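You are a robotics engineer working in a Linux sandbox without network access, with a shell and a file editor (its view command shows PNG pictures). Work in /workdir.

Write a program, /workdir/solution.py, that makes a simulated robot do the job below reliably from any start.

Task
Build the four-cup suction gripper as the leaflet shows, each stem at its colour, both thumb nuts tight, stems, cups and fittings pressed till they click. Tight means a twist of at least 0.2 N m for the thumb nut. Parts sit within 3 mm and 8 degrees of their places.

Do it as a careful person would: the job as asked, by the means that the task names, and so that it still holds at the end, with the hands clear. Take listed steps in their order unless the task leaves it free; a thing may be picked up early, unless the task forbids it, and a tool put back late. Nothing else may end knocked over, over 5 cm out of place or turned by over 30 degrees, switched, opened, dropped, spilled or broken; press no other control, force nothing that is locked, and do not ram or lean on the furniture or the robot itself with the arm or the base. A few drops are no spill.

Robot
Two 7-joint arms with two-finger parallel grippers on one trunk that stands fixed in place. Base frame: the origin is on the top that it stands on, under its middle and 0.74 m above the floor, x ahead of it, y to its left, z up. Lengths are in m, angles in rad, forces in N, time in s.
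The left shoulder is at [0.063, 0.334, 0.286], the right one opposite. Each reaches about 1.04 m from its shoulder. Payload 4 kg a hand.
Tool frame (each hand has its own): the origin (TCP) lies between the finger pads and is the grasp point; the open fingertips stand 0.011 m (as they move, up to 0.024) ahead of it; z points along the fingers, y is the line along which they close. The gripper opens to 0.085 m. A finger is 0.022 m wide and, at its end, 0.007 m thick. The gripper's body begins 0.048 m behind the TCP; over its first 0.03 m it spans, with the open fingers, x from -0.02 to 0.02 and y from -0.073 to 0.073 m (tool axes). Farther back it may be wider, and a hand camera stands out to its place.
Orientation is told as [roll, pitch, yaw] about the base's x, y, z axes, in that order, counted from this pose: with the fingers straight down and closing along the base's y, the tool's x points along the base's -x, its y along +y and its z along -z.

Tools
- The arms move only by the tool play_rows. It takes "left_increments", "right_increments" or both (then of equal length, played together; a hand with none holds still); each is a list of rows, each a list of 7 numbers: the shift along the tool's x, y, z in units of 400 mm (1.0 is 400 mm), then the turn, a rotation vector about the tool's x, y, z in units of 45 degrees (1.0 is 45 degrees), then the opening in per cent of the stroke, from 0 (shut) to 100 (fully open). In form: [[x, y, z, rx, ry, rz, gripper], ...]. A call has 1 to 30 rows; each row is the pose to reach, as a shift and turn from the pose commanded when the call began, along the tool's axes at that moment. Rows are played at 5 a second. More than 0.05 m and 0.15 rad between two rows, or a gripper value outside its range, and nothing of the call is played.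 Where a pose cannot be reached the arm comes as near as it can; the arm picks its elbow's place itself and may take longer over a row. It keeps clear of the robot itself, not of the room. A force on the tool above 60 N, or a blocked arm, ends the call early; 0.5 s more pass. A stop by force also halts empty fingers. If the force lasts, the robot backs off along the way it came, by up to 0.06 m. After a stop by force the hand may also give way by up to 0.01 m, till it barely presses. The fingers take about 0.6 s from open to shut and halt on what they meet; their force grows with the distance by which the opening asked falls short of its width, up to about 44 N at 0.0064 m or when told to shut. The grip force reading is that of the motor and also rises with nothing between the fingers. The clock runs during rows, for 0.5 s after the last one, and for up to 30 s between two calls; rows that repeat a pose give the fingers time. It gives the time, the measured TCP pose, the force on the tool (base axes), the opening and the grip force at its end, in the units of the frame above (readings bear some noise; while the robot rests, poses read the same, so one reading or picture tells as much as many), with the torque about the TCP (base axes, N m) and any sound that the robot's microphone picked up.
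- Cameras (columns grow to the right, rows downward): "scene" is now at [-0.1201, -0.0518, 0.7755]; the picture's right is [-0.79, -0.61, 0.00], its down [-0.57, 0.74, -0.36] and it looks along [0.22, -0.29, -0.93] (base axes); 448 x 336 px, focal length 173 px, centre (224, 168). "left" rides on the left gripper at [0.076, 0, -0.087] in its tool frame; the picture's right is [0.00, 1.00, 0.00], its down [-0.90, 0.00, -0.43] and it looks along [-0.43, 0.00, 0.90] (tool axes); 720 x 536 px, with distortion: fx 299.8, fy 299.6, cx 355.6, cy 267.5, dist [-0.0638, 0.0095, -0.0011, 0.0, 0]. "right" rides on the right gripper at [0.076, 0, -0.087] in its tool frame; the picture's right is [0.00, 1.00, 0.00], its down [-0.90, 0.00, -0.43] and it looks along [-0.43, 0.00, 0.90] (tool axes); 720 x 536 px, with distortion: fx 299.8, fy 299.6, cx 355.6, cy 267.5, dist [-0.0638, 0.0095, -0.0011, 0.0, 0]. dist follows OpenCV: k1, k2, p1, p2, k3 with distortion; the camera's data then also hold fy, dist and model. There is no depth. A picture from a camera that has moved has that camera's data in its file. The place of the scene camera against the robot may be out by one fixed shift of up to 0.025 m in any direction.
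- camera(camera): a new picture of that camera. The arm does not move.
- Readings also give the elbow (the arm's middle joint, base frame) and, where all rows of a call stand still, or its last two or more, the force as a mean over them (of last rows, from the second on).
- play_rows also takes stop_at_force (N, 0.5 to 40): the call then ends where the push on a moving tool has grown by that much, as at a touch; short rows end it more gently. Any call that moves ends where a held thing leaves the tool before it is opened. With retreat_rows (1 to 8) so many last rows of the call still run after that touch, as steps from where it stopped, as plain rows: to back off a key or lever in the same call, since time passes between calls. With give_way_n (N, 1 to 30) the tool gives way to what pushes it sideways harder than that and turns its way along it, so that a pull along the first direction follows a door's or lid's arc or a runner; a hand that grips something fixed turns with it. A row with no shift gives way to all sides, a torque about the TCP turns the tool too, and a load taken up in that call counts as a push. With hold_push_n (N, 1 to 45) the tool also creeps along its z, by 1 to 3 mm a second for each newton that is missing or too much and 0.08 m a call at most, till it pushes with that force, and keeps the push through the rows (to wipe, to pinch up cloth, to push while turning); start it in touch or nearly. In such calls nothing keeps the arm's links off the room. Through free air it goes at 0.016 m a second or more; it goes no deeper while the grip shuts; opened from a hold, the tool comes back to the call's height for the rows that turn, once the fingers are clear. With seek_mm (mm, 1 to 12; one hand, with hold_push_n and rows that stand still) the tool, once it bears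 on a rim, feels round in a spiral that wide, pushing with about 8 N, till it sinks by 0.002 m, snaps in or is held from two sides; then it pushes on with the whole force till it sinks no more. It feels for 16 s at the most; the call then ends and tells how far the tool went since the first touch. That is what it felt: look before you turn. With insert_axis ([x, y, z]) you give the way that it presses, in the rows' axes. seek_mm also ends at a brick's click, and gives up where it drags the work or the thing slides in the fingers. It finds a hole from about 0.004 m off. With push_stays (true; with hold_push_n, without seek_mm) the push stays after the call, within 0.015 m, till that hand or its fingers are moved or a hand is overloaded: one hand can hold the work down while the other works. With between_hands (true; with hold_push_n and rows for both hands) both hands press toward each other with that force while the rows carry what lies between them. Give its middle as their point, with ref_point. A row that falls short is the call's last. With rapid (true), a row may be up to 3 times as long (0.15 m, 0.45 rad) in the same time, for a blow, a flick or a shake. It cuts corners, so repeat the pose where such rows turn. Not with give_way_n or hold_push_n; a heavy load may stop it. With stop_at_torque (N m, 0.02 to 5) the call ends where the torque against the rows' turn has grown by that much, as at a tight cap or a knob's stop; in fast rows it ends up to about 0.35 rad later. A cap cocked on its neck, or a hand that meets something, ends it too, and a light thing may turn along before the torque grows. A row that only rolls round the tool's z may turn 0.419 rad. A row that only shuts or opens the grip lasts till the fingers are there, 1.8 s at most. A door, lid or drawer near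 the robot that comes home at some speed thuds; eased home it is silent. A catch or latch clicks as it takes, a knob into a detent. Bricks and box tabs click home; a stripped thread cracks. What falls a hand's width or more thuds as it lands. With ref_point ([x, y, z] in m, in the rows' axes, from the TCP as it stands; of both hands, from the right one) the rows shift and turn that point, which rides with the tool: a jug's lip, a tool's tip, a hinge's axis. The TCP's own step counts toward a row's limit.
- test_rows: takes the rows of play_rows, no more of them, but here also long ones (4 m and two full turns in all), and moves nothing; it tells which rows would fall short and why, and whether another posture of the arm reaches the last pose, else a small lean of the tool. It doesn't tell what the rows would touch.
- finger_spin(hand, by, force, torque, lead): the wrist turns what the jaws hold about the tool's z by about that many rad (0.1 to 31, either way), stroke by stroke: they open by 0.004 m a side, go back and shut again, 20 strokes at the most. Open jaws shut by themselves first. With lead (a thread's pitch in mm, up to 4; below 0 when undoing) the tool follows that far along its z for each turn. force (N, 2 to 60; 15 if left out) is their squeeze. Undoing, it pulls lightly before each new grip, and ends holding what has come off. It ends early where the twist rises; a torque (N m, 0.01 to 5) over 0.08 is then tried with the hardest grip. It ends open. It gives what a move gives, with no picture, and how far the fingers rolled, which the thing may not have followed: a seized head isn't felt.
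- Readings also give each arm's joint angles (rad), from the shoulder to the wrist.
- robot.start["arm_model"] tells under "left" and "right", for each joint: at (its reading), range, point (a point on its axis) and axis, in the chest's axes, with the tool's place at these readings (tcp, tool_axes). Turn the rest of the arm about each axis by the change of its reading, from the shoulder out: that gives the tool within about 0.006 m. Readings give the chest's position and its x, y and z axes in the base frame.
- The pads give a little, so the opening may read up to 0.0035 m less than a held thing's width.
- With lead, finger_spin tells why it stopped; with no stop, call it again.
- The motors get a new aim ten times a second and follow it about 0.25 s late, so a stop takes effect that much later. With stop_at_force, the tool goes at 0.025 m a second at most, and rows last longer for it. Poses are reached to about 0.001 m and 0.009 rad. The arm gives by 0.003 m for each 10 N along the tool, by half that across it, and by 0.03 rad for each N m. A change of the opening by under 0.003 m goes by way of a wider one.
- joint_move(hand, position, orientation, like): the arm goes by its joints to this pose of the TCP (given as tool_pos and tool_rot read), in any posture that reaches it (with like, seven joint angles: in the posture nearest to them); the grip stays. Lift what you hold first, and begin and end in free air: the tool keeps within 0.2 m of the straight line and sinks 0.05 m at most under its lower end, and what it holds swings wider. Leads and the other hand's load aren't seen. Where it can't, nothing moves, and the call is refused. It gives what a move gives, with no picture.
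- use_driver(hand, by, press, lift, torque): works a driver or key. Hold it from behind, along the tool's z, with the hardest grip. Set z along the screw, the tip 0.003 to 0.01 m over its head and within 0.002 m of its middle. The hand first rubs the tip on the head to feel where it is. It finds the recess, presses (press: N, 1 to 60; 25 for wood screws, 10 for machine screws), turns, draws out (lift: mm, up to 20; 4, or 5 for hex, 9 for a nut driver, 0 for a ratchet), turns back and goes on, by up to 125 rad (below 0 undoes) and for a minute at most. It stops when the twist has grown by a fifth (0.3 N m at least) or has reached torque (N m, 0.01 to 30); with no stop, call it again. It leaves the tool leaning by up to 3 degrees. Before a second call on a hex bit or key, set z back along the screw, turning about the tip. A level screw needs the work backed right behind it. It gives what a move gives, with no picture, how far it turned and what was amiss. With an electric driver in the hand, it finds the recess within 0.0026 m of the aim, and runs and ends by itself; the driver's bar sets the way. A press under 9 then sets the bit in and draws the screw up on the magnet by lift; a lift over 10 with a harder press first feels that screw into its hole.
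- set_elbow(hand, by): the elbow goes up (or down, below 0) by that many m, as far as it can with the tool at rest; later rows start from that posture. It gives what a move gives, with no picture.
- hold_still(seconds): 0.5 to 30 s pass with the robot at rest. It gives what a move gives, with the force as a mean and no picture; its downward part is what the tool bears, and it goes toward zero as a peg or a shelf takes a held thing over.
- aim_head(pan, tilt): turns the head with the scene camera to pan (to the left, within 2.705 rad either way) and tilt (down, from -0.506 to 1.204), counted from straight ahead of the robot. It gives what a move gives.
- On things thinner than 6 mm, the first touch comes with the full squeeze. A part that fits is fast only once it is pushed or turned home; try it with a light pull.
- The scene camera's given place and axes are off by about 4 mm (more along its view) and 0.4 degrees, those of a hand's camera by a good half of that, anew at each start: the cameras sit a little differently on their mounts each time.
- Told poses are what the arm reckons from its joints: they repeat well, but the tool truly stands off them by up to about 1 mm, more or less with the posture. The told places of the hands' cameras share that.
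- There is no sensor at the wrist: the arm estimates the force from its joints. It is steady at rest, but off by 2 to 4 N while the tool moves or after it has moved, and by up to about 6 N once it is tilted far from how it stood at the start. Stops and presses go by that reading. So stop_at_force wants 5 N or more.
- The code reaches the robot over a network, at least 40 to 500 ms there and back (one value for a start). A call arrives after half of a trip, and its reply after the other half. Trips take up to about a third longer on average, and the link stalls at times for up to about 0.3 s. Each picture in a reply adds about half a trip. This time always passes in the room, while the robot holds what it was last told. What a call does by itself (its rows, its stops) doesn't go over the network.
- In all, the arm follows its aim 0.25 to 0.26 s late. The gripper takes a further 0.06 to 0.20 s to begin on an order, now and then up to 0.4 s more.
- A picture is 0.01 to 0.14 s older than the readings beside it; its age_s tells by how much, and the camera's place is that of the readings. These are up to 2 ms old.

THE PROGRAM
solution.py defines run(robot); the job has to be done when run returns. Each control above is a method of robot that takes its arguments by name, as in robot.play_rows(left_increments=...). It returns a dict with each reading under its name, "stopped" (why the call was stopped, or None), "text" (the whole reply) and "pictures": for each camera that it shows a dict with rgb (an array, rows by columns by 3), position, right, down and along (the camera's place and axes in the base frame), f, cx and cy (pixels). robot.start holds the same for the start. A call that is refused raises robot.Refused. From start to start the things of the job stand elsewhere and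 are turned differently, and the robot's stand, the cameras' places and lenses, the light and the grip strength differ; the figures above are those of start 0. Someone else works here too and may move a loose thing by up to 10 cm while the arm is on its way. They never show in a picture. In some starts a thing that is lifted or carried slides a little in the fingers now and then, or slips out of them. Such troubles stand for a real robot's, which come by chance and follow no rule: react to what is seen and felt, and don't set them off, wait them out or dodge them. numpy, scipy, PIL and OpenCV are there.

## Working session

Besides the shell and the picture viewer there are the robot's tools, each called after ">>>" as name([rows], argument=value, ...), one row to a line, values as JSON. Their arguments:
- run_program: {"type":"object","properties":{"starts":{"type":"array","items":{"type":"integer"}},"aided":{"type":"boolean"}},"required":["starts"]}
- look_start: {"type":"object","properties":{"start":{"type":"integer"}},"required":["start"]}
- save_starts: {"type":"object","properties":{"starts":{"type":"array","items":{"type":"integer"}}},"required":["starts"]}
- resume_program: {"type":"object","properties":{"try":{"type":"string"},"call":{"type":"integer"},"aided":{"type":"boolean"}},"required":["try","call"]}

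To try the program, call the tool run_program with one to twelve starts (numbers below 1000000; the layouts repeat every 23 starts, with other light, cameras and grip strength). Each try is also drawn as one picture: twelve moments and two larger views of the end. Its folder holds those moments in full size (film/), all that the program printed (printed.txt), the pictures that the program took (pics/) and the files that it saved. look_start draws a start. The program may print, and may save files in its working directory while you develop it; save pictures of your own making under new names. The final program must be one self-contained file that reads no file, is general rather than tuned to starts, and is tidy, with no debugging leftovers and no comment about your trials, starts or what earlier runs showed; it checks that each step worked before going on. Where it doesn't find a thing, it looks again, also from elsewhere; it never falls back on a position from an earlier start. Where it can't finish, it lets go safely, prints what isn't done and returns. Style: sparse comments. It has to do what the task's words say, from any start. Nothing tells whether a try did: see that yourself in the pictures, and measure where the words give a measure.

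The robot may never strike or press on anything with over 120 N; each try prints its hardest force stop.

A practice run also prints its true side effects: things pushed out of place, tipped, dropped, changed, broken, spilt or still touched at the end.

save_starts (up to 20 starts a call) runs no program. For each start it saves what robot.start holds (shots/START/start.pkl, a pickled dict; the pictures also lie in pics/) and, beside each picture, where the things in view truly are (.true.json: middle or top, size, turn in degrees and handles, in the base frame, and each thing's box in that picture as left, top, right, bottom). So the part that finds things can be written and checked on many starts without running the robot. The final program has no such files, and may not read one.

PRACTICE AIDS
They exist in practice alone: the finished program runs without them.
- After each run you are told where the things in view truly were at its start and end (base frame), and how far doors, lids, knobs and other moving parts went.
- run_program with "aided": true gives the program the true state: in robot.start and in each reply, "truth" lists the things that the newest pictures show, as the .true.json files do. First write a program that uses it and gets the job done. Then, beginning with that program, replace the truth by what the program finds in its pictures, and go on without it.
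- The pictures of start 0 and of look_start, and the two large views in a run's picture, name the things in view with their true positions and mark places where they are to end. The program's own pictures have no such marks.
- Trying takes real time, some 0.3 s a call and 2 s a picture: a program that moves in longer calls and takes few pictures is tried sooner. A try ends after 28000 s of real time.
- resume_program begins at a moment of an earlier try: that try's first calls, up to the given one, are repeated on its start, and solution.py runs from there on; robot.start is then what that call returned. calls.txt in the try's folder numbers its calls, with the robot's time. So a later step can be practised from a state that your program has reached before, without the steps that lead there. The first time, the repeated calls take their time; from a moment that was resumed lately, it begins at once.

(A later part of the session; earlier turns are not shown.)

```bash
cd /workdir && cat src/f_find.py src/g_room.py
```

```text
# ---------------------------------------------------------------- finding things

STANDING = np.array([3 * MM, 3 * MM, 0, 0, 0, 0.03])
LOOSE = np.array([3 * MM, 3 * MM, 3 * MM, 0.15, 0.15, 0.15])


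class Evidence:
    """Scores many poses of one shape at once by the colours and edges in some pictures."""

    def __init__(self, shape, shots, others=()):
        self.shape, self.shots = shape, shots
        self.masks = [{colour: shot.coloured(colour) for colour in shape.aspects[1]} for shot in shots]
        self.free = [shot.free.copy() for shot in shots]
        for (shot, free), (other, pose) in itertools.product(zip(shots, self.free), others):
            pixels = shot.project(apply(pose, other.skin[::7]))
            if other.round and abs(pixels).max() < 2000:
                cv2.fillConvexPoly(free, cv2.convexHull(pixels.round().astype(np.int32)), 0)
        self.blur(1.2)

    def blur(self, pixels):
        self.fields = [shot.edge_field(pixels) for shot in self.shots]

    def facing(self, poses, shot):
        """The poses' axes, those of a round shape turned to face the camera, and the aspect that each shows."""
        axes = poses[:, :3, :3].transpose(0, 2, 1)
        if not self.shape.round:
            return axes, np.zeros(len(poses), int)
        towards = unit(shot.camera[:3, 3] - poses[:, :3, 3] - self.shape.middle @ axes)
        side = unit(np.cross(axes[:, 2], towards))
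        elevation = np.arcsin((axes[:, 2] * towards).sum(1).clip(-1, 1))
        aspect = abs(elevation[:, None] - ELEVATIONS).argmin(1)
        return np.stack([np.cross(side, axes[:, 2]), side, axes[:, 2]], 1), aspect

    def shares(self, poses):
        """The share of edges and the share of colour that agree, for each pose."""
        edges, patches = self.shape.aspects
        total = sum(patch[:, :, 3].sum(1) for patch in patches.values()) + 1e-9
        agree, seen = np.zeros((2, 2, len(poses)))
        for shot, free, field_, masks in zip(self.shots, self.free, self.fields, self.masks):
            axes, aspect = self.facing(poses, shot)
            points = edges[aspect, :, :3] @ axes + poses[:, None, :3, 3]
            pixels = shot.project(points)
            x, y = np.moveaxis(unit(shot.project(points + MM * edges[aspect, :, 3:] @ axes) - pixels), -1, 0)
            vectors, weight = sample(field_, pixels), sample(free, pixels) / edges.shape[1]
            agree[0] += (weight * np.clip(vectors[..., 0] * (y * y - x * x) - vectors[..., 1] * 2 * x * y, 0, 1)).sum(1)
            seen[0] += weight.sum(1)
            for colour, patch in patches.items():
                pixels = shot.project(patch[aspect, :, :3] * (0.9, 0.9, 1) @ axes + poses[:, None, :3, 3]
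                                      if self.shape.round else patch[aspect, :, :3] @ axes + poses[:, None, :3, 3])
                weight = sample(free, pixels) * patch[aspect, :, 3] / total[aspect, None]
                agree[1] += (weight * sample(masks[colour], pixels)).sum(1)
                seen[1] += weight.sum(1)
        return agree / (seen + 0.2)

    def score(self, poses):
        edges, colour = self.shares(poses)
        return (edges + 0.2) * (colour + 0.1)

    def guesses(self, count, level):
        """Random poses that put a point of the shape on a pixel of its colour, near an edge."""
        poses = []
        for shot, free, field_, masks in zip(self.shots, self.free, self.fields, self.masks):
            colour = min(masks, key=lambda name: masks[name].sum() / np.sum(self.shape.colours == name))
            busy = cv2.dilate(np.linalg.norm(field_, axis=2), np.ones((11, 11))) > 0.25
            pixels = np.argwhere(masks[colour] * free * busy > 0.5)[:, ::-1]
            if not len(pixels):
                continue
            angles = np.c_[RANDOM.uniform(-np.pi, np.pi, count), np.zeros((count, 2))]
            if level is None and self.shape.round:
                angles[:, 1] = np.where(RANDOM.random(count) < 0.6, RANDOM.choice((0, 1, 1, 1, 2), count) * np.pi / 2,
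                                        RANDOM.uniform(0, np.pi, count))
            elif level is None:
                angles[:, 1:] = RANDOM.normal(0, (0.1, 0.25), (count, 2))
            guess = np.tile(np.eye(4), (count, 1, 1))
            guess[:, :3, :3] = Rotation.from_euler("ZYX", angles).as_matrix()
            anchor = np.einsum("nij,nj->ni", guess[:, :3, :3], some(self.shape.skin[self.shape.colours == colour], count))
            height = RANDOM.gamma(2, 0.018, (count, 1)) if level is None else level + anchor[:, 2:]
            guess[:, :3, 3] = shot.on_level(some(pixels, count), height) - anchor
            poses.append(guess)
        return np.concatenate(poses) if poses else np.zeros((0, 4, 4))

    def jittered(self, poses, size, freedom):
        steps = RANDOM.normal(0, size, (len(poses), 6)) * RANDOM.uniform(0.2, 1, (len(poses), 1)) * (freedom > 0)
        moved = poses.copy()
        moved[:, :3, :3] = Rotation.from_rotvec(1.5 * steps[:, 3:] / self.shape.radius).as_matrix() @ poses[:, :3, :3]
        moved[:, :3, 3] += steps[:, :3] + (poses - moved)[:, :3, :3] @ self.shape.middle
        return moved

    def best(self, poses, scores, count):
        """The best poses, only one of any that are nearly the same."""
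        order = np.argsort(-scores)[:30 * count]
        ends = np.c_[poses[order, :3, 3], poses[order, :3] @ (0.1 * (not self.shape.round), 0, 0.03, 1)]
        near = np.linalg.norm
        chosen = []
        for k in range(len(order)):
            if len(chosen) < count and (not chosen or near(ends[chosen] - ends[k], axis=1).min() > 9 * MM):
                chosen.append(k)
        return poses[order[chosen]], scores[order[chosen]]

    def search(self, centre, radius, level=None):
        """Likely poses within the radius of the centre; with a level, only those that stand upright on it."""
        self.blur(4)
        poses = self.guesses(2500 if level is not None and self.shape.round else 12000, level)
        poses = poses[np.linalg.norm(poses[:, :2, 3] - centre[:2], axis=1) < radius]
        if not len(poses):
            return []
        scores = np.concatenate([self.score(batch) for batch in np.array_split(poses, len(poses) // 2000 + 1)])
        for blur, count, size in ((4, 120, 5 * MM), (2.2, 40, 2.5 * MM), (1.2, 16, 1.2 * MM)):
            self.blur(blur)
            poses, _ = self.best(poses, scores, count)
            for _ in range(6 if level is not None else 10):
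                trials = self.jittered(np.repeat(poses, 12, 0), size, LOOSE if level is None else STANDING)
                trials[::12] = poses
                scores = self.score(trials).reshape(-1, 12)
                poses, scores = trials[12 * np.arange(len(poses)) + scores.argmax(1)], scores.max(1)
        return list(self.best(poses, scores, 8)[0])


def refine(shape, pose, shots, spread, others=(), reaches=(5, 3, 2, 1.5)):
    """The pose laid on the pictures' edges, and the share of its edges that agree."""
    free = np.eye(6)[spread > 0]

    def moved(values):
        return nudged(pose, shape.middle, values @ free)

    near = [(other, at) for other, at in others if apart(at, pose) < shape.radius + other.radius + 0.04]
    values, share = fit(lambda v: [Sight(shot, shape, moved(v), near) for shot in shots], spread[spread > 0], reaches)
    return moved(values), share


def merit_of(shape, pose, shots, others=(), evidence=None):
    """How plainly the pictures show the shape at this pose, from 0 to 1."""
    _, edges = refine(shape, pose, shots, STANDING / 100, others, (1.5,))
    coarse, colour = (evidence or Evidence(shape, shots, others)).shares(pose[None])[:, 0]
    return (edges + coarse) / 2 * min(1, colour + 0.3)


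def find(shape, shots, centre, radius, level=None, others=()):
    """Distinct (merit, pose) of a shape in the pictures, best first."""
    evidence = Evidence(shape, shots, others)
    poses = [refine(shape, guess, shots, LOOSE if level is None else STANDING, others, (3, 2, 1.5))[0]
             for guess in evidence.search(np.asarray(centre), radius, level)]
    found = sorted(((merit_of(shape, pose, shots, others, evidence), pose) for pose in poses), key=lambda entry: -entry[0])
    middles = [apply(pose, shape.middle) for _, pose in found]
    return [entry for k, entry in enumerate(found) if all(norm(middles[k] - m) > 12 * MM for m in middles[:k])]


# ---------------------------------------------------------------- room for the hand

MAP_CORNER, MAP_CELLS = np.array([-0.05, -1.05]), np.array([620, 1500])
MARGINS = (1, 3, 6, 10)
STEEPEST_LEAN = 56 * DEG


class Relief:
    """A height map, in cells of a millimetre, of the things on the table."""

    def __init__(self, things):
        points = np.concatenate([np.zeros((1, 3))] + [apply(pose, shape.skin) for shape, pose in things])
        points = points[np.argsort(points[:, 2])]
        heights = np.zeros(MAP_CELLS, np.float32)
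        heights[self.cells(points)] = points[:, 2].clip(0)
        self.maps = {0: cv2.morphologyEx(heights, cv2.MORPH_CLOSE, np.ones((3, 3)))}

    @staticmethod
    def cells(points):
        index = ((points[..., :2] - MAP_CORNER) / MM).round().astype(int).clip(0, MAP_CELLS - 1)
        return index[..., 0], index[..., 1]

    def heights(self, points, margin=0):
        if margin not in self.maps:
            disc = cv2.getStructuringElement(cv2.MORPH_ELLIPSE, (2 * margin + 1,) * 2)
            self.maps[margin] = cv2.dilate(self.maps[0], disc)
        return self.maps[margin][self.cells(points)]

    def gaps(self, poses, cloud, margin):
        """For each pose of the cloud: how far it is above whatever lies within the margin (mm) of it."""
        gaps = []
        for batch in np.array_split(poses, len(poses) // 300 + 1):
            points = cloud @ batch[:, :3, :3].transpose(0, 2, 1) + batch[:, None, :3, 3]
            gaps.append((points[..., 2] - self.heights(points, margin)).min(1))
        return np.concatenate(gaps)

    def elbow_room(self, tools, width):
        """For each tool pose: how many of the margins are free round fingers that hold this width (mm)."""
        room = np.zeros(len(tools), int)
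        for passed, margin in enumerate(MARGINS):
            index = np.flatnonzero(room == passed)
            room[index] += self.gaps(tools[index], hand_cloud(width, width + 7), margin) > 0.4 * MM
        return room


def block(low, high, counts):
    points = np.array(list(itertools.product(*map(np.linspace, low, high, counts))))
    return points[(np.isclose(points, low) | np.isclose(points, high)).any(1)]


@lru_cache(None)
def hand_cloud(shut, opened):
    """Points on the hand in the tool frame, its fingers swept between two openings (mm)."""
    finger = block((-11, 0, 0), (11, 1, 42), (7, 4, 13))
    outer = opened / 2 + np.interp(finger[:, 2], (3, 15, 42), (7.3, 14, 16))
    finger = np.c_[finger[:, 0], shut / 2 + finger[:, 1] * (outer - shut / 2), finger[:, 2]]
    knuckles = block((-20, -1, 44), (20, 1, 110), (7, 13, 9))
    knuckles[:, 1] *= np.interp(knuckles[:, 2], (44, 80), (opened / 2 + 31, 75))
    tip = finger_reach(shut * MM) / MM
    fingers = np.r_[finger, finger * (1, -1, 1), knuckles] * (1, 1, -1) + (0, 0, tip)
    camera = block((45, -22, -112), (92, 22, -80), (6, 6, 4))
    wrist = block((-42, -42, -280), (42, 42, -85), (6, 6, 12))
    return np.r_[fingers, camera, wrist] * MM


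@dataclass(eq=False)
class Hold:
    """How a part sits in the hand: its pose in the tool frame, and its width (mm) between the pads."""
    pose: np.ndarray
    width: float
    flaw: float = 0.0

    @property
    def askew(self):
        return np.pi - tilt_of(self.pose)


def hold_at(point, width, depth, angle=0.0, side=0.0, flaw=0.0):
    """The hold that has a point of the part at a depth between the fingers, its axis turned about the pads' normal."""
    pads = frame((side * MM, 0, finger_reach(width * MM) - depth * MM), (0, np.pi + angle, 0))
    return Hold(pads @ frame(-np.array(point) * MM), width, flaw)


def usual_hold(kind):
    return hold_at((0, 0, kind.tips), kind.width, 0)


@lru_cache(None)
def other_holds(kind):
    """The holds that keep a part securely, for when it does not stand free and upright."""
    shape = kind.shape
    if not shape.round:
        return [hold_at((x, 0, tips), kind.width, 0, angle, flaw=abs(x) / 60 + abs(angle) + tips / 12)
                for x in range(-84, 85, 12) for angle in (0, -0.3, 0.3)
                for tips in (-3, -1, 0.7, 3, 5) if tips < shape.middle[2] / MM]
    holds, middle = [], shape.middle / MM
    skin = shape.skin[shape.skin[:, 1] >= 0] / MM - middle
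    spine = skin[(skin[:, 1] == 0) & (skin[:, 0] > 0)]
    for side, depth in itertools.product(range(-16, 17, 4), range(-12, 27, 2)):
        for angle in np.arange(-180, 180, 10) * DEG:
            turn = frame((side, 0, -depth), (0, np.pi + angle, 0))
            skin_in, spine_in = (np.minimum(11 - abs(p[:, 0]), -p[:, 2]) for p in (apply(turn, skin), apply(turn, spine * UP)))
            half = skin[skin_in > -2, 1].max(initial=0)
            touch = (spine[:, 0] > half - 0.5) & (spine_in > 0)
            if half > 6 and spine_in[touch].max(initial=0) > 2.9:
                flaw = (0.4 * ramp(spine_in[touch].max(), 8, 3) + 0.2 * ramp(np.ptp(spine[touch, 2]), 12, 0)
                        + abs(spine[touch, 2].mean()) / 60)
                holds.append(hold_at(middle, round(2 * half), depth, angle, side, flaw))
        bite = min(11 - abs(side), depth)
        if bite > 2.9 and not kind.soft:
            ends = hold_at((0, 0, 0), round(2 * middle[2]), depth, 0, side, 0.2 + 0.5 * ramp(bite, 8, 3))
            holds += [Hold(ends.pose @ frame(rotvec=(sign * np.pi / 2, 0, 0)) @ frame(-shape.middle), ends.width, ends.flaw)
                      for sign in (1, -1)]
    return holds


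def turned_over(pose, shape):
    return pose @ frame(2 * shape.middle, (np.pi, 0, 0))


def same_poses(kind, pose, taking=False):
    """The poses that count as the same for this kind of part; a hand can take any sheet from either side."""
    if kind.shape.round:
        turns = np.arctan2(pose[2, 1], pose[2, 0] + 1e-9) + np.arange(0, 360, 15) * DEG
    else:
        turns = (0, np.pi) if kind is GASKET or taking else (0,)
    return np.array([pose @ flat(0, 0, 0, turn) for turn in turns])


def strain(arm, tools):
    """How awkward each tool pose is; infinite where it is out of the question."""
    lean = np.arccos(-tools[:, 2, 2].clip(-1, 1))
    possible = arm.reaches(tools) & (lean < STEEPEST_LEAN) & (abs(tools[:, 2, 1]) < 0.6)
    return np.where(possible, 0.4 * lean + abs(tools[:, 2, 1]) + 0.06 * arm.posture(tools)[3] ** 2, np.inf)


def stance(arm, relief, hold, places, like=None):
    """The handiest tool pose that holds a part at one of the places, or None."""
    tools = places @ inverse(hold.pose)
    cost = strain(arm, tools)
    if like is not None:
        cost += 0.3 * (1 - tools[:, :3, 1] @ like[:3, 1])
    tools, cost = tools[cost < np.inf], cost[cost < np.inf]
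    room = relief.elbow_room(tools, hold.width)
    return tools[np.where(room > 0, cost - 0.3 * room, np.inf).argmin()] if room.any() else None


def plan_grasp(arm, relief, kind, pose, seats, failed):
    """The tool pose and width to take a part with: if it can be, one that needs no second grip to reach the seats."""
    def more_grips(hold):
        if hold.askew > STEEPEST_LEAN:
            return 2 if hold.askew < 138 * DEG else 3
        if stance(arm, relief, hold, seats) is not None:
            return 0
        return 1 if apply(inverse(hold.pose), hand_cloud(hold.width, hold.width + 7))[:, 2].min() > -2.5 * MM else 2

    if tilt_of(pose) < 12 * DEG and len(failed) < 2:
        tool = stance(arm, relief, usual_hold(kind), same_poses(kind, pose, True), tool_at((0, 0, 0), np.pi))
        if tool is not None:
            return tool, kind.width
    holds, places = other_holds(kind), same_poses(kind, pose, True)
    if kind is PLUG:
        places = np.r_[places, same_poses(kind, turned_over(pose, kind.shape))]
    tools = np.concatenate([places @ inverse(hold.pose) for hold in holds])
    which = np.repeat(np.arange(len(holds)), len(places))
    widths, flaws = np.array([(hold.width, hold.flaw) for hold in holds])[which].T
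    cost = strain(arm, tools) + flaws
    for width in set(widths):
        index = np.flatnonzero((cost < np.inf) & (widths == width))
        cost[index] += np.array((np.inf, 0.7, 0.3, 0.1, 0))[relief.elbow_room(tools[index], width)]
    for number in set(which[cost < np.inf]):
        cost[which == number] += 0.7 * more_grips(holds[number])
    for tool in failed:
        cost += ramp(np.linalg.norm((tools - tool)[:, :3] * (1, 1, 1, 30), axis=(1, 2)), 1.0, 0.3)
    if cost.min() == np.inf:
        raise Mishap("there is no room for the fingers")
    return tools[cost.argmin()], widths[cost.argmin()]


def free_spots(arm, relief, size):
    """Level patches of this half size that the hand can reach from all sides, nearest first."""
    spots = np.mgrid[0.16:0.33:0.01, -0.86:0.26:0.01, 0:1].reshape(3, -1).T
    patch = np.mgrid[-size[0]:size[0]:0.006, -size[1]:size[1]:0.006, 0:1].reshape(3, -1).T
    ground = relief.heights(spots[:, None] + patch, 3)
    spots[:, 2] = ground.max(1)
    spots = spots[(np.ptp(ground, axis=1) < MM) & (np.linalg.norm((spots - arm.shoulder)[:, :2], axis=1) > 0.3)
                  & (spots[:, 2] < RACK_TOP * MM)]
    return spots[np.argsort(np.linalg.norm(spots - arm.aim[:3, 3], axis=1) + RANDOM.uniform(0, 0.04, len(spots)))]


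def plan_set_down(arm, relief, kind, hold):
    """The tool pose that puts a held part down close by, as nearly upright as it goes."""
    shape = kind.shape
    for tilt in (0, np.pi / 2, np.pi) if shape.round else (0,):
        size = (0.04, 0.12) if not shape.round else (0.038, 0.038) if tilt else (0.026, 0.026)
        for spot in free_spots(arm, relief, size)[:120:3]:
            bearing = np.arctan2(*(spot - arm.shoulder)[1::-1])
            yaw = bearing - np.sign(bearing) * 1.2 if shape.round else np.pi / 2
            place = flat(0, 0, 0, yaw) @ frame(rotvec=(0, tilt, 0)) @ frame(-shape.middle)
            place = shifted(place, spot - UP * apply(place, shape.skin)[:, 2].min())
            for drop in (0, 3 * MM, 7 * MM)[:3 if tilt else 2]:
                tool = stance(arm, relief, hold, same_poses(kind, raised(place, drop), True))
                if tool is not None:
                    return tool
    raise Trouble(f"there is no place to put the {kind.name} down")
```

```bash
cd /workdir && cat src/h_hand.py
```

```text
# ---------------------------------------------------------------- looking, taking and carrying

STATIONS = [(0.24, y) for y in (-0.6, -0.3, 0.0, 0.22, -0.82)]
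VIEW_HEIGHT = 0.16
PLAIN_MERIT = 0.3


@dataclass(eq=False)
class Part:
    kind: Kind
    pose: np.ndarray
    known: bool = True      # the pose can be believed
    standing: bool = True   # upright, at a height that is known
    shots: tuple = ()       # the pictures that found it, if it is not standing
    port: float = 0.0       # its place along the body
    mounted: bool = False
    failed: list = field(default_factory=list)

    @property
    def thing(self):
        return self.kind.shape, self.pose


class Bench:
    """What is where on the table, and the right hand's ways to see it and move it."""

    def __init__(self, robot):
        self.link = Link(robot)
        self.arm = Arm(self.link, "right")
        self.body, self.boards, self.parts = None, [], []
        self.load = self.hold = None

    def things(self, *but):
        body = [] if self.body is None else [(BODY, self.body)]
        return body + [part.thing for part in self.parts if part.known and part not in (self.load, *but)]

    def relief(self, *but):
        return Relief(self.boards + self.things(*but))

    def place(self, part, height):
        return self.body @ flat(part.port * MM, 0, height * MM)

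    def go(self, goal, grip=None):
        """Moves the hand to the goal over whatever is in the way, low and slow while it carries something."""
        arm = self.arm
        cloud = hand_cloud(*sorted((round(arm.opening / MM), round((grip or arm.opening) / MM))))
        clear, floor, step = 0.022, 0.06, 0.04
        if self.load:
            cloud = np.r_[cloud, apply(self.hold.pose, self.load.kind.shape.skin[::3])]
            clear, floor, step = 0.014, 0.035, 0.026
        relief = self.relief()
        for _ in range(3):
            route = arm.route(goal)
            lowest = (cloud @ route[:, 2, :3].T).min(0) + route[:, 2, 3]
            height = route[:, 2, 3] + np.maximum(clear - relief.gaps(route, cloud, 12), floor - lowest).clip(0)
            moves = np.diff(route, axis=0)
            rows = np.r_[0, np.maximum(np.linalg.norm(moves[:, :2, 3], axis=1) / step,
                                       np.linalg.norm(moves[:, :3, :3], axis=(1, 2)) / 0.17).cumsum()]
            route[:, 2, 3] = (height - 0.022 * (abs(rows - rows[:, None]) - 1).clip(0)).max(1)
            marks = np.linspace(0, rows[-1], int(rows[-1]) + 2)
            reply = arm.move(*route[abs(rows - marks[:, None]).argmin(1)], goal, step=0.048, rest=1, grip=grip)
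            self.check_load(reply)
            if not cut_short(reply):
                return
            if "left the tool" not in (reply["stopped"] or ""):
                self.check_load(arm.move(raised(arm.aim, 0.03), step=0.02))
                floor += 0.05
        raise Mishap("the hand did not get there")

    def check_load(self, reply):
        gone = self.arm.opening < 0.004 or self.arm.read("grip_force") < 2 or "left the tool" in (reply["stopped"] or "")
        if self.load and gone:
            raise Mishap("it slipped out of the fingers")

    def views(self, point, twists=(-1.1, 0, 1.1)):
        """Pictures from above a point, the hand turned another way for each."""
        arm, shots = self.arm, []
        bearing = np.arctan2(point[1] - arm.shoulder[1], point[0] - arm.shoulder[0])
        height = max(VIEW_HEIGHT, self.relief().heights(np.array(point), 80) + 0.055)
        for twist in twists if arm.posture(arm.aim)[3] < 0 else twists[::-1]:
            self.go(arm.within_reach(tool_at((*point[:2], height), np.pi + 0.6 * bearing + twist)), None if self.load else STROKE)
            shots.append(arm.look())
        return shots

    def rounds(self, point):
        """Sets of pictures, each with the point that it shows: first round this one, then along the table."""
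        point = np.clip(point[:2], (0.17, -0.85), (0.36, 0.25))
        for station in [point] + sorted(STATIONS, key=lambda station: norm(station - point)):
            yield np.array(station), self.views(station)

    def settle(self, part, pose, shots):
        """Takes a pose from the pictures as the part's own, levelled if it stands on something known."""
        shape = part.kind.shape
        if part.kind is PLUG and pose[2, 2] < 0:
            pose = turned_over(pose, shape)
        ground = self.relief(part).heights(apply(pose, shape.skin[::5]) if not shape.round else pose[None, :3, 3]).max()
        level = min(ground, part.kind.stands * MM, key=lambda z: abs(z - pose[2, 3]))
        part.standing = tilt_of(pose) < (7 if shape.round else 1.5) * DEG and abs(level - pose[2, 3]) < 2.5 * MM
        if part.standing:
            pose = flat(*apply(pose, shape.middle)[:2], level, 0 if shape.round else yaw_of(pose))
        part.pose, part.known, part.shots = pose, True, () if part.standing else tuple(shots)

    def spot(self, part, shots, point):
        """Looks for a loose part in the pictures, however it lies."""
        shape, relief = part.kind.shape, self.relief(part)
        for merit, pose in find(shape, shots, point, 0.3, others=self.things(part)):
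            gap, lowest = relief.gaps(pose[None], shape.skin, 2)[0], apply(pose, shape.skin)[:, 2].min()
            buried = relief.heights(apply(pose, shape.middle)) > apply(pose, shape.middle)[2] and part.kind is PLUG
            if merit > PLAIN_MERIT and gap < 8 * MM and lowest > -4 * MM and not buried and pose[0, 3] > 0.02:
                self.settle(part, pose, shots)
                return True
        return False

    def confirm(self, part, shot):
        """Corrects the part's pose from a close picture, if it is still there."""
        shape, others = part.kind.shape, self.things(part)
        pose, _ = refine(shape, part.pose, (shot, *part.shots), STANDING if part.standing else LOOSE, others)
        if merit_of(shape, pose, [shot], others) < 0.8 * PLAIN_MERIT:
            raise Mishap("it is not where it was")
        change = pose @ inverse(part.pose)
        part.pose = pose
        return change

    def grasp(self, part, tool, width, look=True):
        """Comes in along the fingers and shuts them on the part."""
        arm, relief = self.arm, self.relief(part)
        opening = (width + (14 if relief.elbow_room(tool[None], width)[0] > 2 else 7)) * MM
        nearest = apply(inverse(tool) @ part.pose, part.kind.shape.skin)[:, 2].min()
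        away = finger_reach(width * MM) - nearest
        self.go(backed(tool, away + 0.028), opening)
        if look:
            tool = self.confirm(part, arm.look()) @ tool
        part.failed.append(tool)
        arm.move(backed(tool, away + 0.016), step=0.015)
        short = arm.creep(tool, 7)
        if short > 3.5 * MM:
            raise Mishap("the fingers met something")
        if short:
            arm.move(raised(arm.aim, 0.5 * MM), free=False)
        self.squeeze(part, width)
        if abs(arm.opening / MM - width) > 4:
            raise Mishap("the fingers did not get hold of it")
        pose = inverse(arm.aim) @ part.pose
        pose[1, 3] -= apply(pose, part.kind.shape.middle)[1]
        if part.kind is PLUG and pose[2, 2] > 0.1:
            pose = turned_over(pose, PLUG.shape)
        self.load, self.hold = part, Hold(pose, width)
        part.failed.clear()

    def squeeze(self, part, width):
        self.arm.set_grip((width - 4.5) * MM if part.kind.soft else 0)

    def take(self, part):
        seats = same_poses(part.kind, self.place(part, part.kind.lowered))
        self.grasp(part, *plan_grasp(self.arm, self.relief(part), part.kind, part.pose, seats, part.failed))
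        self.check_load(self.arm.move(raised(self.arm.aim, 0.02), step=0.007, free=False))

    def let_go(self, wider=7):
        """Opens a little and backs out along the fingers."""
        arm, away = self.arm, 0.03
        if self.load:
            self.load.pose = arm.pose @ self.hold.pose
            away = finger_reach(arm.opening) - apply(self.hold.pose, self.load.kind.shape.skin)[:, 2].min() + 0.012
            arm.set_grip(max(arm.opening, (self.hold.width - 1) * MM) + wider * MM)
        elif arm.read("grip_force") > 2:
            arm.set_grip(arm.opening + wider * MM)
        self.load = self.hold = None
        goal = backed(arm.aim, away)
        for _ in range(2):
            if not arm.move(goal, step=0.012)["stopped"]:
                break

    def measure_hold(self, shot):
        """Where the load sits in the fingers, which it may have slid or turned in."""
        shape, before = self.load.kind.shape, self.hold.pose
        pads = apply(inverse(before), (0, 0, finger_reach(shot.opening) - 0.007))

        def fitted(spread, start=None):
            return fit(lambda v: [Sight(shot, shape, shot.tool @ nudged(before, pads, v))], spread, (4, 3, 2, 1.5), start)

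        values, share = fitted((MM, MM, 0.4 * MM if shape.round else MM, 0.02, 0.05, 0.02))
        if share < 0.5 or abs(values[0]) > 1.2 * MM or abs(values[4]) > 3 * DEG:
            grid = np.array(list(itertools.product(np.arange(-9, 10, 1.5) * MM, [0], np.arange(-3, 24, 1.5) * MM,
                                                   [0], np.arange(-8, 9) * 3 * MM / shape.radius, [0])))
            evidence = Evidence(shape, [shot])
            evidence.blur(2.2)
            scores = evidence.score(np.array([shot.tool @ nudged(before, pads, v) for v in grid]))
            starts = [values, *grid[np.argsort(-scores * (1 - 20 * abs(grid[:, 0])))[:4]]]
            values, share = max((fitted((0.6 * MM, MM, 8 * MM, 0.02, 0.3, 0.02), v) for v in starts), key=lambda f: f[1])
        if share < 0.25:
            raise Mishap("it does not show in the fingers as it should")
        pose = nudged(before, pads, values)
        if shape.round:
            pose[:3, :3] = (frame(rotvec=(0, values[4] * (abs(values[4]) > 2.5 * DEG), 0)) @ before)[:3, :3]
        self.hold = Hold(pose, self.hold.width)

    def set_down(self):
        part = self.load
        tool = plan_set_down(self.arm, self.relief(), part.kind, self.hold)
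        self.go(raised(tool, 0.025))
        self.arm.creep(raised(tool, -2 * MM), 6, 0.003)
        self.let_go(14)
        part.known = False
```

```bash
cd /workdir && cat src/i_job.py
```

```text
# ---------------------------------------------------------------- the job

WORK_X = 0.312
HELPER_REST = tool_at((0.45, 0.4, 0.28), np.pi / 2)
ATTEMPTS = 14
NUT_TORQUE = 0.3
NUT_STROKE = (4.7, 1.42)


class Job(Bench):
    def __init__(self, robot):
        super().__init__(robot)
        self.helper = Arm(self.link, "left")
        self.body_home = None

    # ------------------------------------------------------------ getting ready

    def hunt(self, name, shape, level, point, single=False):
        for station, shots in self.rounds(np.array(point)):
            found = [entry for group in ([[shot] for shot in shots] if single else [shots])
                     for entry in find(shape, group, station, 0.3, level * MM)]
            merit, pose = max(found, key=lambda entry: entry[0], default=(0, None))
            if merit > PLAIN_MERIT:
                return pose, shots
        raise Trouble(f"the {name} is nowhere to be seen")

    def calibrate(self):
        """Finds how the camera sits on the hand from views all round the gasket and the plate."""
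        eye, point = self.arm.eye, STATIONS[0]

        def adjust(sheets, reaches):
            def scene(v):
                return [Sight(shot, shape, pose @ flat(x, y, 0, yaw), camera=shot.tool @ eye.told @ frame(v[:3], v[3:6]))
                        for (shape, pose), (x, y, yaw) in zip(sheets, v[6:].reshape(-1, 3)) for shot in shots]

            start = np.r_[(inverse(eye.told) @ eye.mount)[:3, 3], rotvec_of(inverse(eye.told) @ eye.mount), [0] * 3 * len(sheets)]
            values, _ = fit(scene, [2.5 * MM] * 3 + [0.005] * 3 + [5 * MM, 5 * MM, 0.03] * len(sheets), reaches, start)
            eye.mount = eye.told @ frame(values[:3], values[3:6])
            return scene(values)[0].pose

        for _ in range(3):
            eye.mount = eye.told
            gasket, shots = self.hunt(GASKET.name, GASKET.shape, GASKET.stands, point, single=True)
            point = gasket[:2, 3]
            for x, y, z, yaw in ((0, -0.04, 0.1, 250), (-0.03, -0.02, 0.09, 180), (0, 0.02, 0.1, 90)):
                self.go(self.arm.within_reach(tool_at((*point + (x, y), z), yaw * DEG)))
                shots.append(self.arm.look())
            gasket = adjust([(GASKET.shape, gasket)], (14, 10, 7, 5, 3, 2))
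            plates = [(PLATE.shape, pose) for merit, pose in find(PLATE.shape, shots[-3:], point, 0.2, PLATE.stands * MM)
                      if merit > PLAIN_MERIT]
            gasket = adjust([(GASKET.shape, gasket)] + plates[:1], (3, 2, 1.5, 1.5))
            if min(merit_of(GASKET.shape, gasket, [shot]) for shot in shots) > PLAIN_MERIT:
                return point, shots
        raise Trouble("the pictures of the gasket do not agree")

    def list_parts(self, point, shots, board, counts):
        for kind, count in counts:
            found = find(kind.shape, shots, point, 0.24, kind.stands * MM, self.things())
            relief = self.relief()
            poses = [pose for merit, pose in found if merit > PLAIN_MERIT and not relief.heights(pose[:3, 3])][:count]
            self.parts += [Part(kind, pose) for pose in poses]
            self.parts += [Part(kind, flat(*point), known=False) for _ in range(count - len(poses))]
        self.boards += [(board, pose) for _, pose in find(board, shots, point, 0.15, 0, self.things())[:1]]

    def survey(self):
        self.helper.move(HELPER_REST)
        point, shots = self.calibrate()
        self.list_parts(point, shots[:4], SHEET_BOARD, ((GASKET, 1), (PLATE, 1), (NUT, 2), (PLUG, 4)))
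        self.find_body(STATIONS[1])
        self.body_home = self.body
        board, shots = self.hunt("second board", RACK_BOARD, 0, STATIONS[2])
        self.list_parts(board[:2, 3], shots, RACK_BOARD,
                        [(CUP, 4)] + [(kind, 1) for kind in (*STEMS.values(), SENSOR, COUPLER, SILENCER)])

    def find_body(self, point):
        """Finds the body afresh; the lettering on its flange tells which way round it lies."""
        body, shots = self.hunt("gripper body", BODY, 0, point)

        def lettering(pose):
            strip = np.mgrid[-130:130:1.0, -47:-34:1.0, FLANGE_TOP:FLANGE_TOP + 1].reshape(3, -1).T * MM
            total = 0
            for shot in shots:
                seen = strip[~BODY.hides(strip, apply(inverse(pose), shot.camera[:3, 3]))]
                pixels = shot.project(apply(pose, seen))
                along = unit(shot.project(apply(pose, seen + (MM, 0, 0))) - pixels)
                total += (ramp(edge_strength(shot, pixels, along), FAINT_EDGE, CLEAR_EDGE) * sample(shot.free, pixels)).sum()
            return total

        ways = (body, body @ flat(0, 0, 0, np.pi))
        self.move_body(max(ways, key=lettering if self.body is None else lambda pose: pose[:, 0] @ self.body[:, 0]))

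    def move_body(self, pose):
        for part in self.parts:
            if part.mounted:
                part.pose = pose @ inverse(self.body) @ part.pose
        self.body = pose

    def follow_body(self, shot, reaches=(5, 3, 2, 1.5)):
        """Corrects the body's pose from a picture; tells whether it was still there."""
        layers = [(BODY, self.body)] + [part.thing for part in self.parts if part.mounted and not part.kind.shape.round]
        others = [thing for thing in self.things() if thing[0].round and apart(thing[1], self.body) < 0.2]
        if self.load:
            others.append((self.load.kind.shape, shot.tool @ self.hold.pose))

        def scene(v):
            moved = [(shape, self.body @ flat(*v) @ inverse(self.body) @ pose) for shape, pose in layers]
            return [Sight(shot, *layer, others + [other for other in moved if other is not layer]) for layer in moved]

        values, share = fit(scene, (3 * MM, 3 * MM, 0.01 * MM, 0.02), reaches)
        if share > PLAIN_MERIT:
            self.move_body(at_height(self.body @ flat(*values), 0))
        return share > PLAIN_MERIT

    def draw_body_out(self):
        """The body lies too close to the right shoulder to be worked on, so the left hand slides it forward."""
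        helper, lean = self.helper, 0.44
        between = np.mean([apply(pose, (0, -0.09, 0))[1] for _, pose in self.boards])
        for _ in range(3):
            (x, y), skew = self.body[:2, 3], wrap(2 * yaw_of(self.body) - np.pi) / 2
            if abs(x - WORK_X - 0.004) < 0.01 and abs(skew) < 4 * DEG:
                return
            self.go(tool_at((0.2, -0.72, VIEW_HEIGHT), np.pi))
            grip = tool_at((x, y + 0.005, 0.04), np.pi / 2 + skew, lean)
            helper.move(shifted(grip, (0.1, 0.2, 0.17)), shifted(grip, (0.03, 0.055, 0.09)), backed(grip, 0.05), rest=1)
            if helper.creep(grip, 10) < 5 * MM:
                helper.set_grip(0)
                goal = tool_at((WORK_X + 0.004, np.clip(between, y - 0.04, y + 0.04) + 0.005, 0.041), np.pi / 2, lean)
                helper.move(goal, step=0.008, rest=3, free=False)
                helper.set_grip(STROKE)
            for _ in range(2):
                if not helper.move(at_height(helper.aim, 0.11), shifted(at_height(helper.aim, 0.2), (0.05, 0.15, 0)), HELPER_REST)["stopped"]:
                    break
            self.find_body((WORK_X, y))
        raise Trouble("the body could not be brought within reach")

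    def get_ready(self):
        self.survey()
        self.draw_body_out()

    # ------------------------------------------------------------ any part

    def install(self, kind, port, finish):
        """Brings the nearest part of a kind to its place; finish() makes it fast there and checks it."""
        part = min((part for part in self.parts if part.kind is kind and not part.mounted),
                   key=lambda part: apart(part.pose, self.body) + (not part.known))
        part.port = port
        for _ in range(ATTEMPTS):
            try:
                if self.load:
                    self.set_down()
                if not part.known:
                    self.seek(part)
                if not self.on_place(part):
                    self.take(part)
                    if not self.offer(part):
                        continue
                finish(part)
                part.pose, part.mounted, part.known = self.place(part, kind.seated), True, True
                return part
            except Mishap as mishap:
                print(f"{kind.name}: {mishap}; trying again")
                self.recover(part)
        raise Trouble(f"the {kind.name} could not be fitted")

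    def recover(self, part):
        arm = self.arm
        if arm.opening < 0.004 or arm.read("grip_force") < 2:
            self.load = None
        if self.load and part.kind is not NUT or self.load and not self.on_place(part, arm.pose @ self.hold.pose):
            arm.move(raised(arm.aim, 0.03), step=0.008)
        else:
            self.let_go()
            arm.move(at_height(arm.aim, max(arm.aim[2, 3], 0.13)), step=0.025)
        part.known = False

    def on_place(self, part, pose=None):
        offset = inverse(self.place(part, part.kind.entry)) @ (part.pose if pose is None else pose)
        return (norm(offset[:2, 3]) < 2.5 * MM and offset[2, 3] < -2.5 * MM and tilt_of(offset) < 9 * DEG
                and offset[2, 3] < (part.kind.lowered - part.kind.entry + 2.5) * MM)

    def seek(self, part):
        for station, shots in self.rounds(part.pose[:3, 3]):
            if norm(station - self.body[:2, 3]) < 0.2:
                if not self.follow_body(shots[1]):
                    self.find_body(self.body[:2, 3])
                if part.kind is PLUG and self.fell_into_pocket(part, shots):
                    return
            if self.spot(part, shots, station):
                return
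        raise Trouble(f"the {part.kind.name} is nowhere to be seen")

    def aim_at_place(self, part, tool):
        """Looks at the load over its place; returns the tool pose that brings it in."""
        kind = part.kind
        hover = raised(tool, (kind.entry - kind.lowered + 20) * MM)
        self.go(hover if kind.shape.round else self.arm.within_reach(shifted(hover, (-0.055, 0, 0.02))))
        shot = self.arm.look()
        self.measure_hold(shot)
        if not self.follow_body(shot):
            self.find_body(self.body[:2, 3])
        return stance(self.arm, self.relief(), self.hold, same_poses(kind, self.place(part, kind.lowered)), tool)

    def offer(self, part):
        """Carries the load to its place and lowers it in, unless it has to be gripped anew for that."""
        arm, kind = self.arm, part.kind
        depth = (kind.entry - kind.lowered) * MM
        tool = stance(arm, self.relief(), self.hold, same_poses(kind, self.place(part, kind.lowered)), arm.aim)
        for ahead, aside in ((0, 0), (0, 0), (1, 0), (-1, 0), (0, 1), (0, -1)):
            if tool is not None:
                tool = self.aim_at_place(part, tool)
            if tool is None:
                return False
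            goal = tool @ frame((ahead * MM, aside * MM, 0))
            if apart_flat(arm.aim, goal) > 0.01 or arm.aim[:3, 1] @ goal[:3, 1] < 0.98:
                self.go(raised(goal, depth + 0.015))
            self.check_load(arm.move(raised(goal, depth + 0.012), raised(goal, depth + 0.003), step=0.008, rest=1))
            self.heard = len(self.link.sounds)
            short = arm.creep(goal, 10 if kind in FITTINGS else 6, 0.0015 if kind.shape.round else 0.003)
            self.check_load(self.link.state)
            if short < max(depth - 0.003, 0.002) if kind.shape.round else short < 0.008:
                return True
            self.check_load(arm.move(raised(goal, depth + 0.01), step=0.006))
        raise Mishap("it does not go in")

    def look_at_place(self, part):
        top = self.place(part, part.kind.seated)[:3, 3] + 2 * part.kind.shape.middle
        self.go(self.arm.within_reach(tool_at(top + UP * 0.085, np.pi if part.kind.shape.round else np.pi / 2)), STROKE)
        return self.arm.look()

    def check_seated(self, part, shot, leeway=2 * MM):
        seat, shape = self.place(part, part.kind.seated), part.kind.shape
        spread = np.array((0, 0, 3 * MM, 0, 0, 0)) if shape.round else LOOSE
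        pose, _ = refine(shape, seat, [shot], spread, self.things(part))
        if merit_of(shape, pose, [shot], self.things(part)) < 0.8 * PLAIN_MERIT or apart(pose, seat) > leeway:
            raise Mishap("it does not sit in its place")

    # ------------------------------------------------------------ plugs, gasket and plate

    def pocket_filled(self, port, shots):
        """A plug shows as an evenly bright disc, an empty pocket is shaded."""
        disc = apply(self.body, (np.mgrid[-5:6, -5:6, :1].reshape(3, -1).T + (port, 0, BODY_TOP)) * MM)
        values = np.concatenate([sample(shot.hsv[2], pixels)[sample(shot.free, pixels) > 0.99]
                                 for shot in shots for pixels in [shot.project(disc)]])
        return len(values) > 60 and np.percentile(values, 25) > 0.8

    def fell_into_pocket(self, part, shots):
        taken = [other.port for other in self.parts if other.kind is PLUG and other.mounted]
        for port in set(PORTS) - set(taken):
            if self.pocket_filled(port, shots):
                part.port = port
                part.pose, part.known = self.place(part, PLUG.seated), True
                return True
        return False

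    def drop_plug(self, part):
        if self.load:
            self.let_go()
        part.pose = self.place(part, PLUG.seated)
        if not self.pocket_filled(part.port, [self.look_at_place(part)]):
            raise Mishap("it is not in its pocket")

    def lay_sheet(self, part):
        if self.load:
            self.let_go(14)
        part.pose = self.place(part, part.kind.seated)
        self.check_seated(part, self.look_at_place(part), 2.5 * MM)

    def fit_plugs(self):
        for _ in PORTS:
            taken = [part.port for part in self.parts if part.mounted]
            self.install(PLUG, max(set(PORTS) - set(taken)), self.drop_plug)

    def fit_gasket(self):
        self.install(GASKET, 0, self.lay_sheet)

    def fit_plate(self):
        self.install(PLATE, 0, self.lay_sheet)
        shots = self.views(self.body[:3, 3], (-1.1, 0))
        marks = [apply(self.body, (np.mgrid[-9:10, -4:5, :1].reshape(3, -1).T + (port, MARK_Y, PLATE_TOP)) * MM) for port in PORTS]
        shares = {colour: [sum(sample(shot.coloured(colour) * shot.free, shot.project(mark)).mean() for shot in shots)
                           for mark in marks] for colour in STEMS}
        self.colours = max(itertools.permutations(STEMS), key=lambda order: sum(shares[c][k] for k, c in enumerate(order)))

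    # ------------------------------------------------------------ thumb nuts

    def tighten_nut(self, part):
        """Screws the nut down stroke by stroke until two strokes running have met the torque."""
        arm, hold = self.arm, usual_hold(NUT)
        first, last = NUT_STROKE

        def tool(foot, yaw):
            return flat(*self.place(part, foot)[:3, 3], yaw) @ inverse(hold.pose)

        if self.load:
            self.let_go(10)
        foot, turned, stops = np.clip(part.pose[2, 3] / MM, NUT.seated, THREAD_TOP), 0, 0
        self.go(tool(STUD_TOP + 25, first), (NUT.width + 9) * MM)
        if arm.creep(tool(foot, first), 8) > 2 * MM:
            raise Mishap("the fingers met something")
        while stops < 2 and turned < 58:
            self.squeeze(part, NUT.width)
            if abs(arm.opening / MM - NUT.width) > 3:
                raise Mishap("it is not on its stud")
            yaws = np.linspace(first, last, 9 if foot > NUT.seated + 1 and not stops else 19)[1:]
            feet = (foot - (first - yaws) * THREAD_PITCH / (2 * np.pi)).clip(NUT.seated)
            push = {} if turned else {"hold_push_n": 5}
            reply = arm.play([*map(tool, feet, yaws)], free=False, stop_at_torque=NUT_TORQUE, **push)
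            stroke = wrap(first - yaw_of(arm.pose) - 2) + 2
            stops = stops + 1 if "torque" in (reply["stopped"] or "") and (not stops or stroke < 0.8) else 0
            foot, turned = max(foot - stroke * THREAD_PITCH / (2 * np.pi), NUT.seated), turned + max(stroke, 1)
            arm.set_grip((NUT.width + 9) * MM)
            if stops < 2:
                arm.play([tool(foot, yaw) for yaw in np.linspace(first - stroke, first, int(abs(stroke) / 0.4) + 2)], rapid=True)
        self.let_go()
        part.pose = self.place(part, NUT.seated)
        if stops < 2:
            raise Mishap("it does not get tight")
        shot = self.look_at_place(part)
        self.follow_body(shot)
        self.check_seated(part, shot)

    def fit_nuts(self):
        for stud in STUDS[::-1]:
            self.install(NUT, stud, self.tighten_nut)

    # ------------------------------------------------------------ parts that click

    def clicked(self):
        sounds = [sound for sound, _ in self.link.sounds[self.heard:]]
        return sounds[-1:] == ["snap"]

    def press(self, start, depths, most):
        """Goes down step by step until a click, or until the push has grown by the most that is allowed."""
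        arm = self.arm
        arm.move(start, step=0.003, rest=1, free=False)
        rest = arm.force[2]
        for depth in depths:
            if self.clicked() or arm.force[2] - rest > most:
                break
            arm.move(raised(start, -depth * MM), free=False)
        return self.clicked()

    def press_fitting(self, part):
        arm, kind = self.arm, part.kind
        fresh = self.load is not None
        if not fresh:
            self.regrip(part)
        for _ in range(3):
            start = raised(arm.aim, kind.lowered * MM - (arm.aim @ self.hold.pose)[2, 3])
            if not fresh:
                arm.move(raised(start, 0.004), step=0.002, free=False)
                self.heard = len(self.link.sounds)
            if self.press(start, np.arange(1.5, 8, 0.8), 18):
                self.let_go()
                return
            fresh = False
        raise Mishap("it does not click")

    def regrip(self, part):
        """Takes hold of a fitting that is in its place; a stem with a cup on is taken from the side, under the cup."""
        kind = part.kind
        cups = [cup for cup in self.parts if cup.kind is CUP and cup.mounted and cup.port == part.port]
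        hold = hold_at((0, 0, 31), kind.width, 5, -0.9) if cups else usual_hold(kind)
        part.pose = self.place(part, kind.seated)
        tool = stance(self.arm, self.relief(part, *cups), hold, same_poses(kind, part.pose))
        if tool is None:
            raise Mishap("there is no room for the fingers")
        self.grasp(part, tool, kind.width, look=False)

    def press_cup(self, part):
        """The cup is let go on its barb and pressed on its rim, so lightly that the stem under it stays fast."""
        arm, opening = self.arm, 0.021
        if self.load:
            self.let_go(8)
        else:
            self.heard = len(self.link.sounds)
        part.pose = self.place(part, CUP.seated)
        if any(sound == "snap" for sound, _ in self.link.sounds[self.heard:]):
            return
        rim = tool_at(part.pose[:3, 3] + UP * (CUP_HEIGHT * MM + finger_reach(opening)), np.pi)
        self.go(raised(rim, 0.022), opening)
        arm.creep(raised(rim, 0.005), 6, 0.004)
        self.press(raised(rim, 0.0025), np.arange(0.5, 5.1, 0.5), 7)
        arm.move(raised(rim, 0.02), step=0.01)
        if not any(sound == "snap" for sound, _ in self.link.sounds[self.heard:]):
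            raise Mishap("it does not click")

    def come_loose(self):
        """How many of the parts that clicked have been heard to let go again."""
        clicks = sum(1 if sound == "snap" else -1 for sound, _ in self.link.sounds)
        return sum(part.mounted and part.kind in (*FITTINGS, CUP) for part in self.parts) - clicks

    def click_in(self, kind, port):
        self.install(kind, port, self.press_cup if kind is CUP else self.press_fitting)
        if self.come_loose() <= 0:
            return
        where = [place for sound, place in self.link.sounds if sound == "pop"][-1]
        for part in sorted((part for part in self.parts if part.mounted and part.kind in FITTINGS),
                           key=lambda part: norm(part.pose[:2, 3] - where[:2])):
            if self.come_loose() > 0:
                print(f"something came loose: pressing the {part.kind.name} again")
                self.press_fitting(part)

    def fit_fittings(self):
        for kind, port in ((COUPLER, AIR_IN), (SENSOR, 0), (SILENCER, EXHAUST)):
            self.click_in(kind, port)

    def fit_stems(self):
        for colour, port in zip(self.colours, PORTS):
            self.click_in(STEMS[colour], port)

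    def fit_cups(self):
        for port in PORTS:
            self.click_in(CUP, port)

    # ------------------------------------------------------------ tidying up

    def push_body_back(self):
        """Two fingertips on its front slide the finished gripper back to where the body lay."""
        def pushing(body):
            body = body if body[1, 0] > 0 else body @ flat(0, 0, 0, np.pi)
            return backed(body @ tool_at((0, -BODY_WIDTH / 2 * MM - 0.009, 0.019), np.pi / 2, -0.6), finger_reach(STROKE))

        arm = self.arm
        self.go(shifted(pushing(self.body), (0.012, 0, 0.03)), STROKE)
        arm.creep(shifted(pushing(self.body), (0.006, 0, 0)), 8)
        home = shifted(self.body_home, (0.005, self.body[1, 3] - self.body_home[1, 3], 0))
        arm.move(pushing(home), step=0.005, free=False, stop_at_force=30)
        arm.move(shifted(arm.aim, (0.02, 0, 0.005)), shifted(arm.aim, (0.09, 0, 0.06)), shifted(arm.aim, (0.1, 0, 0.2)), step=0.025)
        arm.move(tool_at((0.3, home[1, 3], 0.24), np.pi))
        arm.look()


def run(robot):
    job = Job(robot)
    steps = [("finding the parts", job.get_ready), ("filter plugs", job.fit_plugs), ("gasket", job.fit_gasket),
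             ("port plate", job.fit_plate), ("thumb nuts", job.fit_nuts), ("fittings", job.fit_fittings),
             ("stems", job.fit_stems), ("cups", job.fit_cups), ("putting the gripper back", job.push_body_back)]
    for number, (_, step) in enumerate(steps):
        try:
            step()
        except (Trouble, Mishap, robot.Refused) as reason:
            print(f"Stopped: {reason}. Not done: {', '.join(name for name, _ in steps[number:])}.")
            job.let_go()
            return
    print("The gripper is built.")
```

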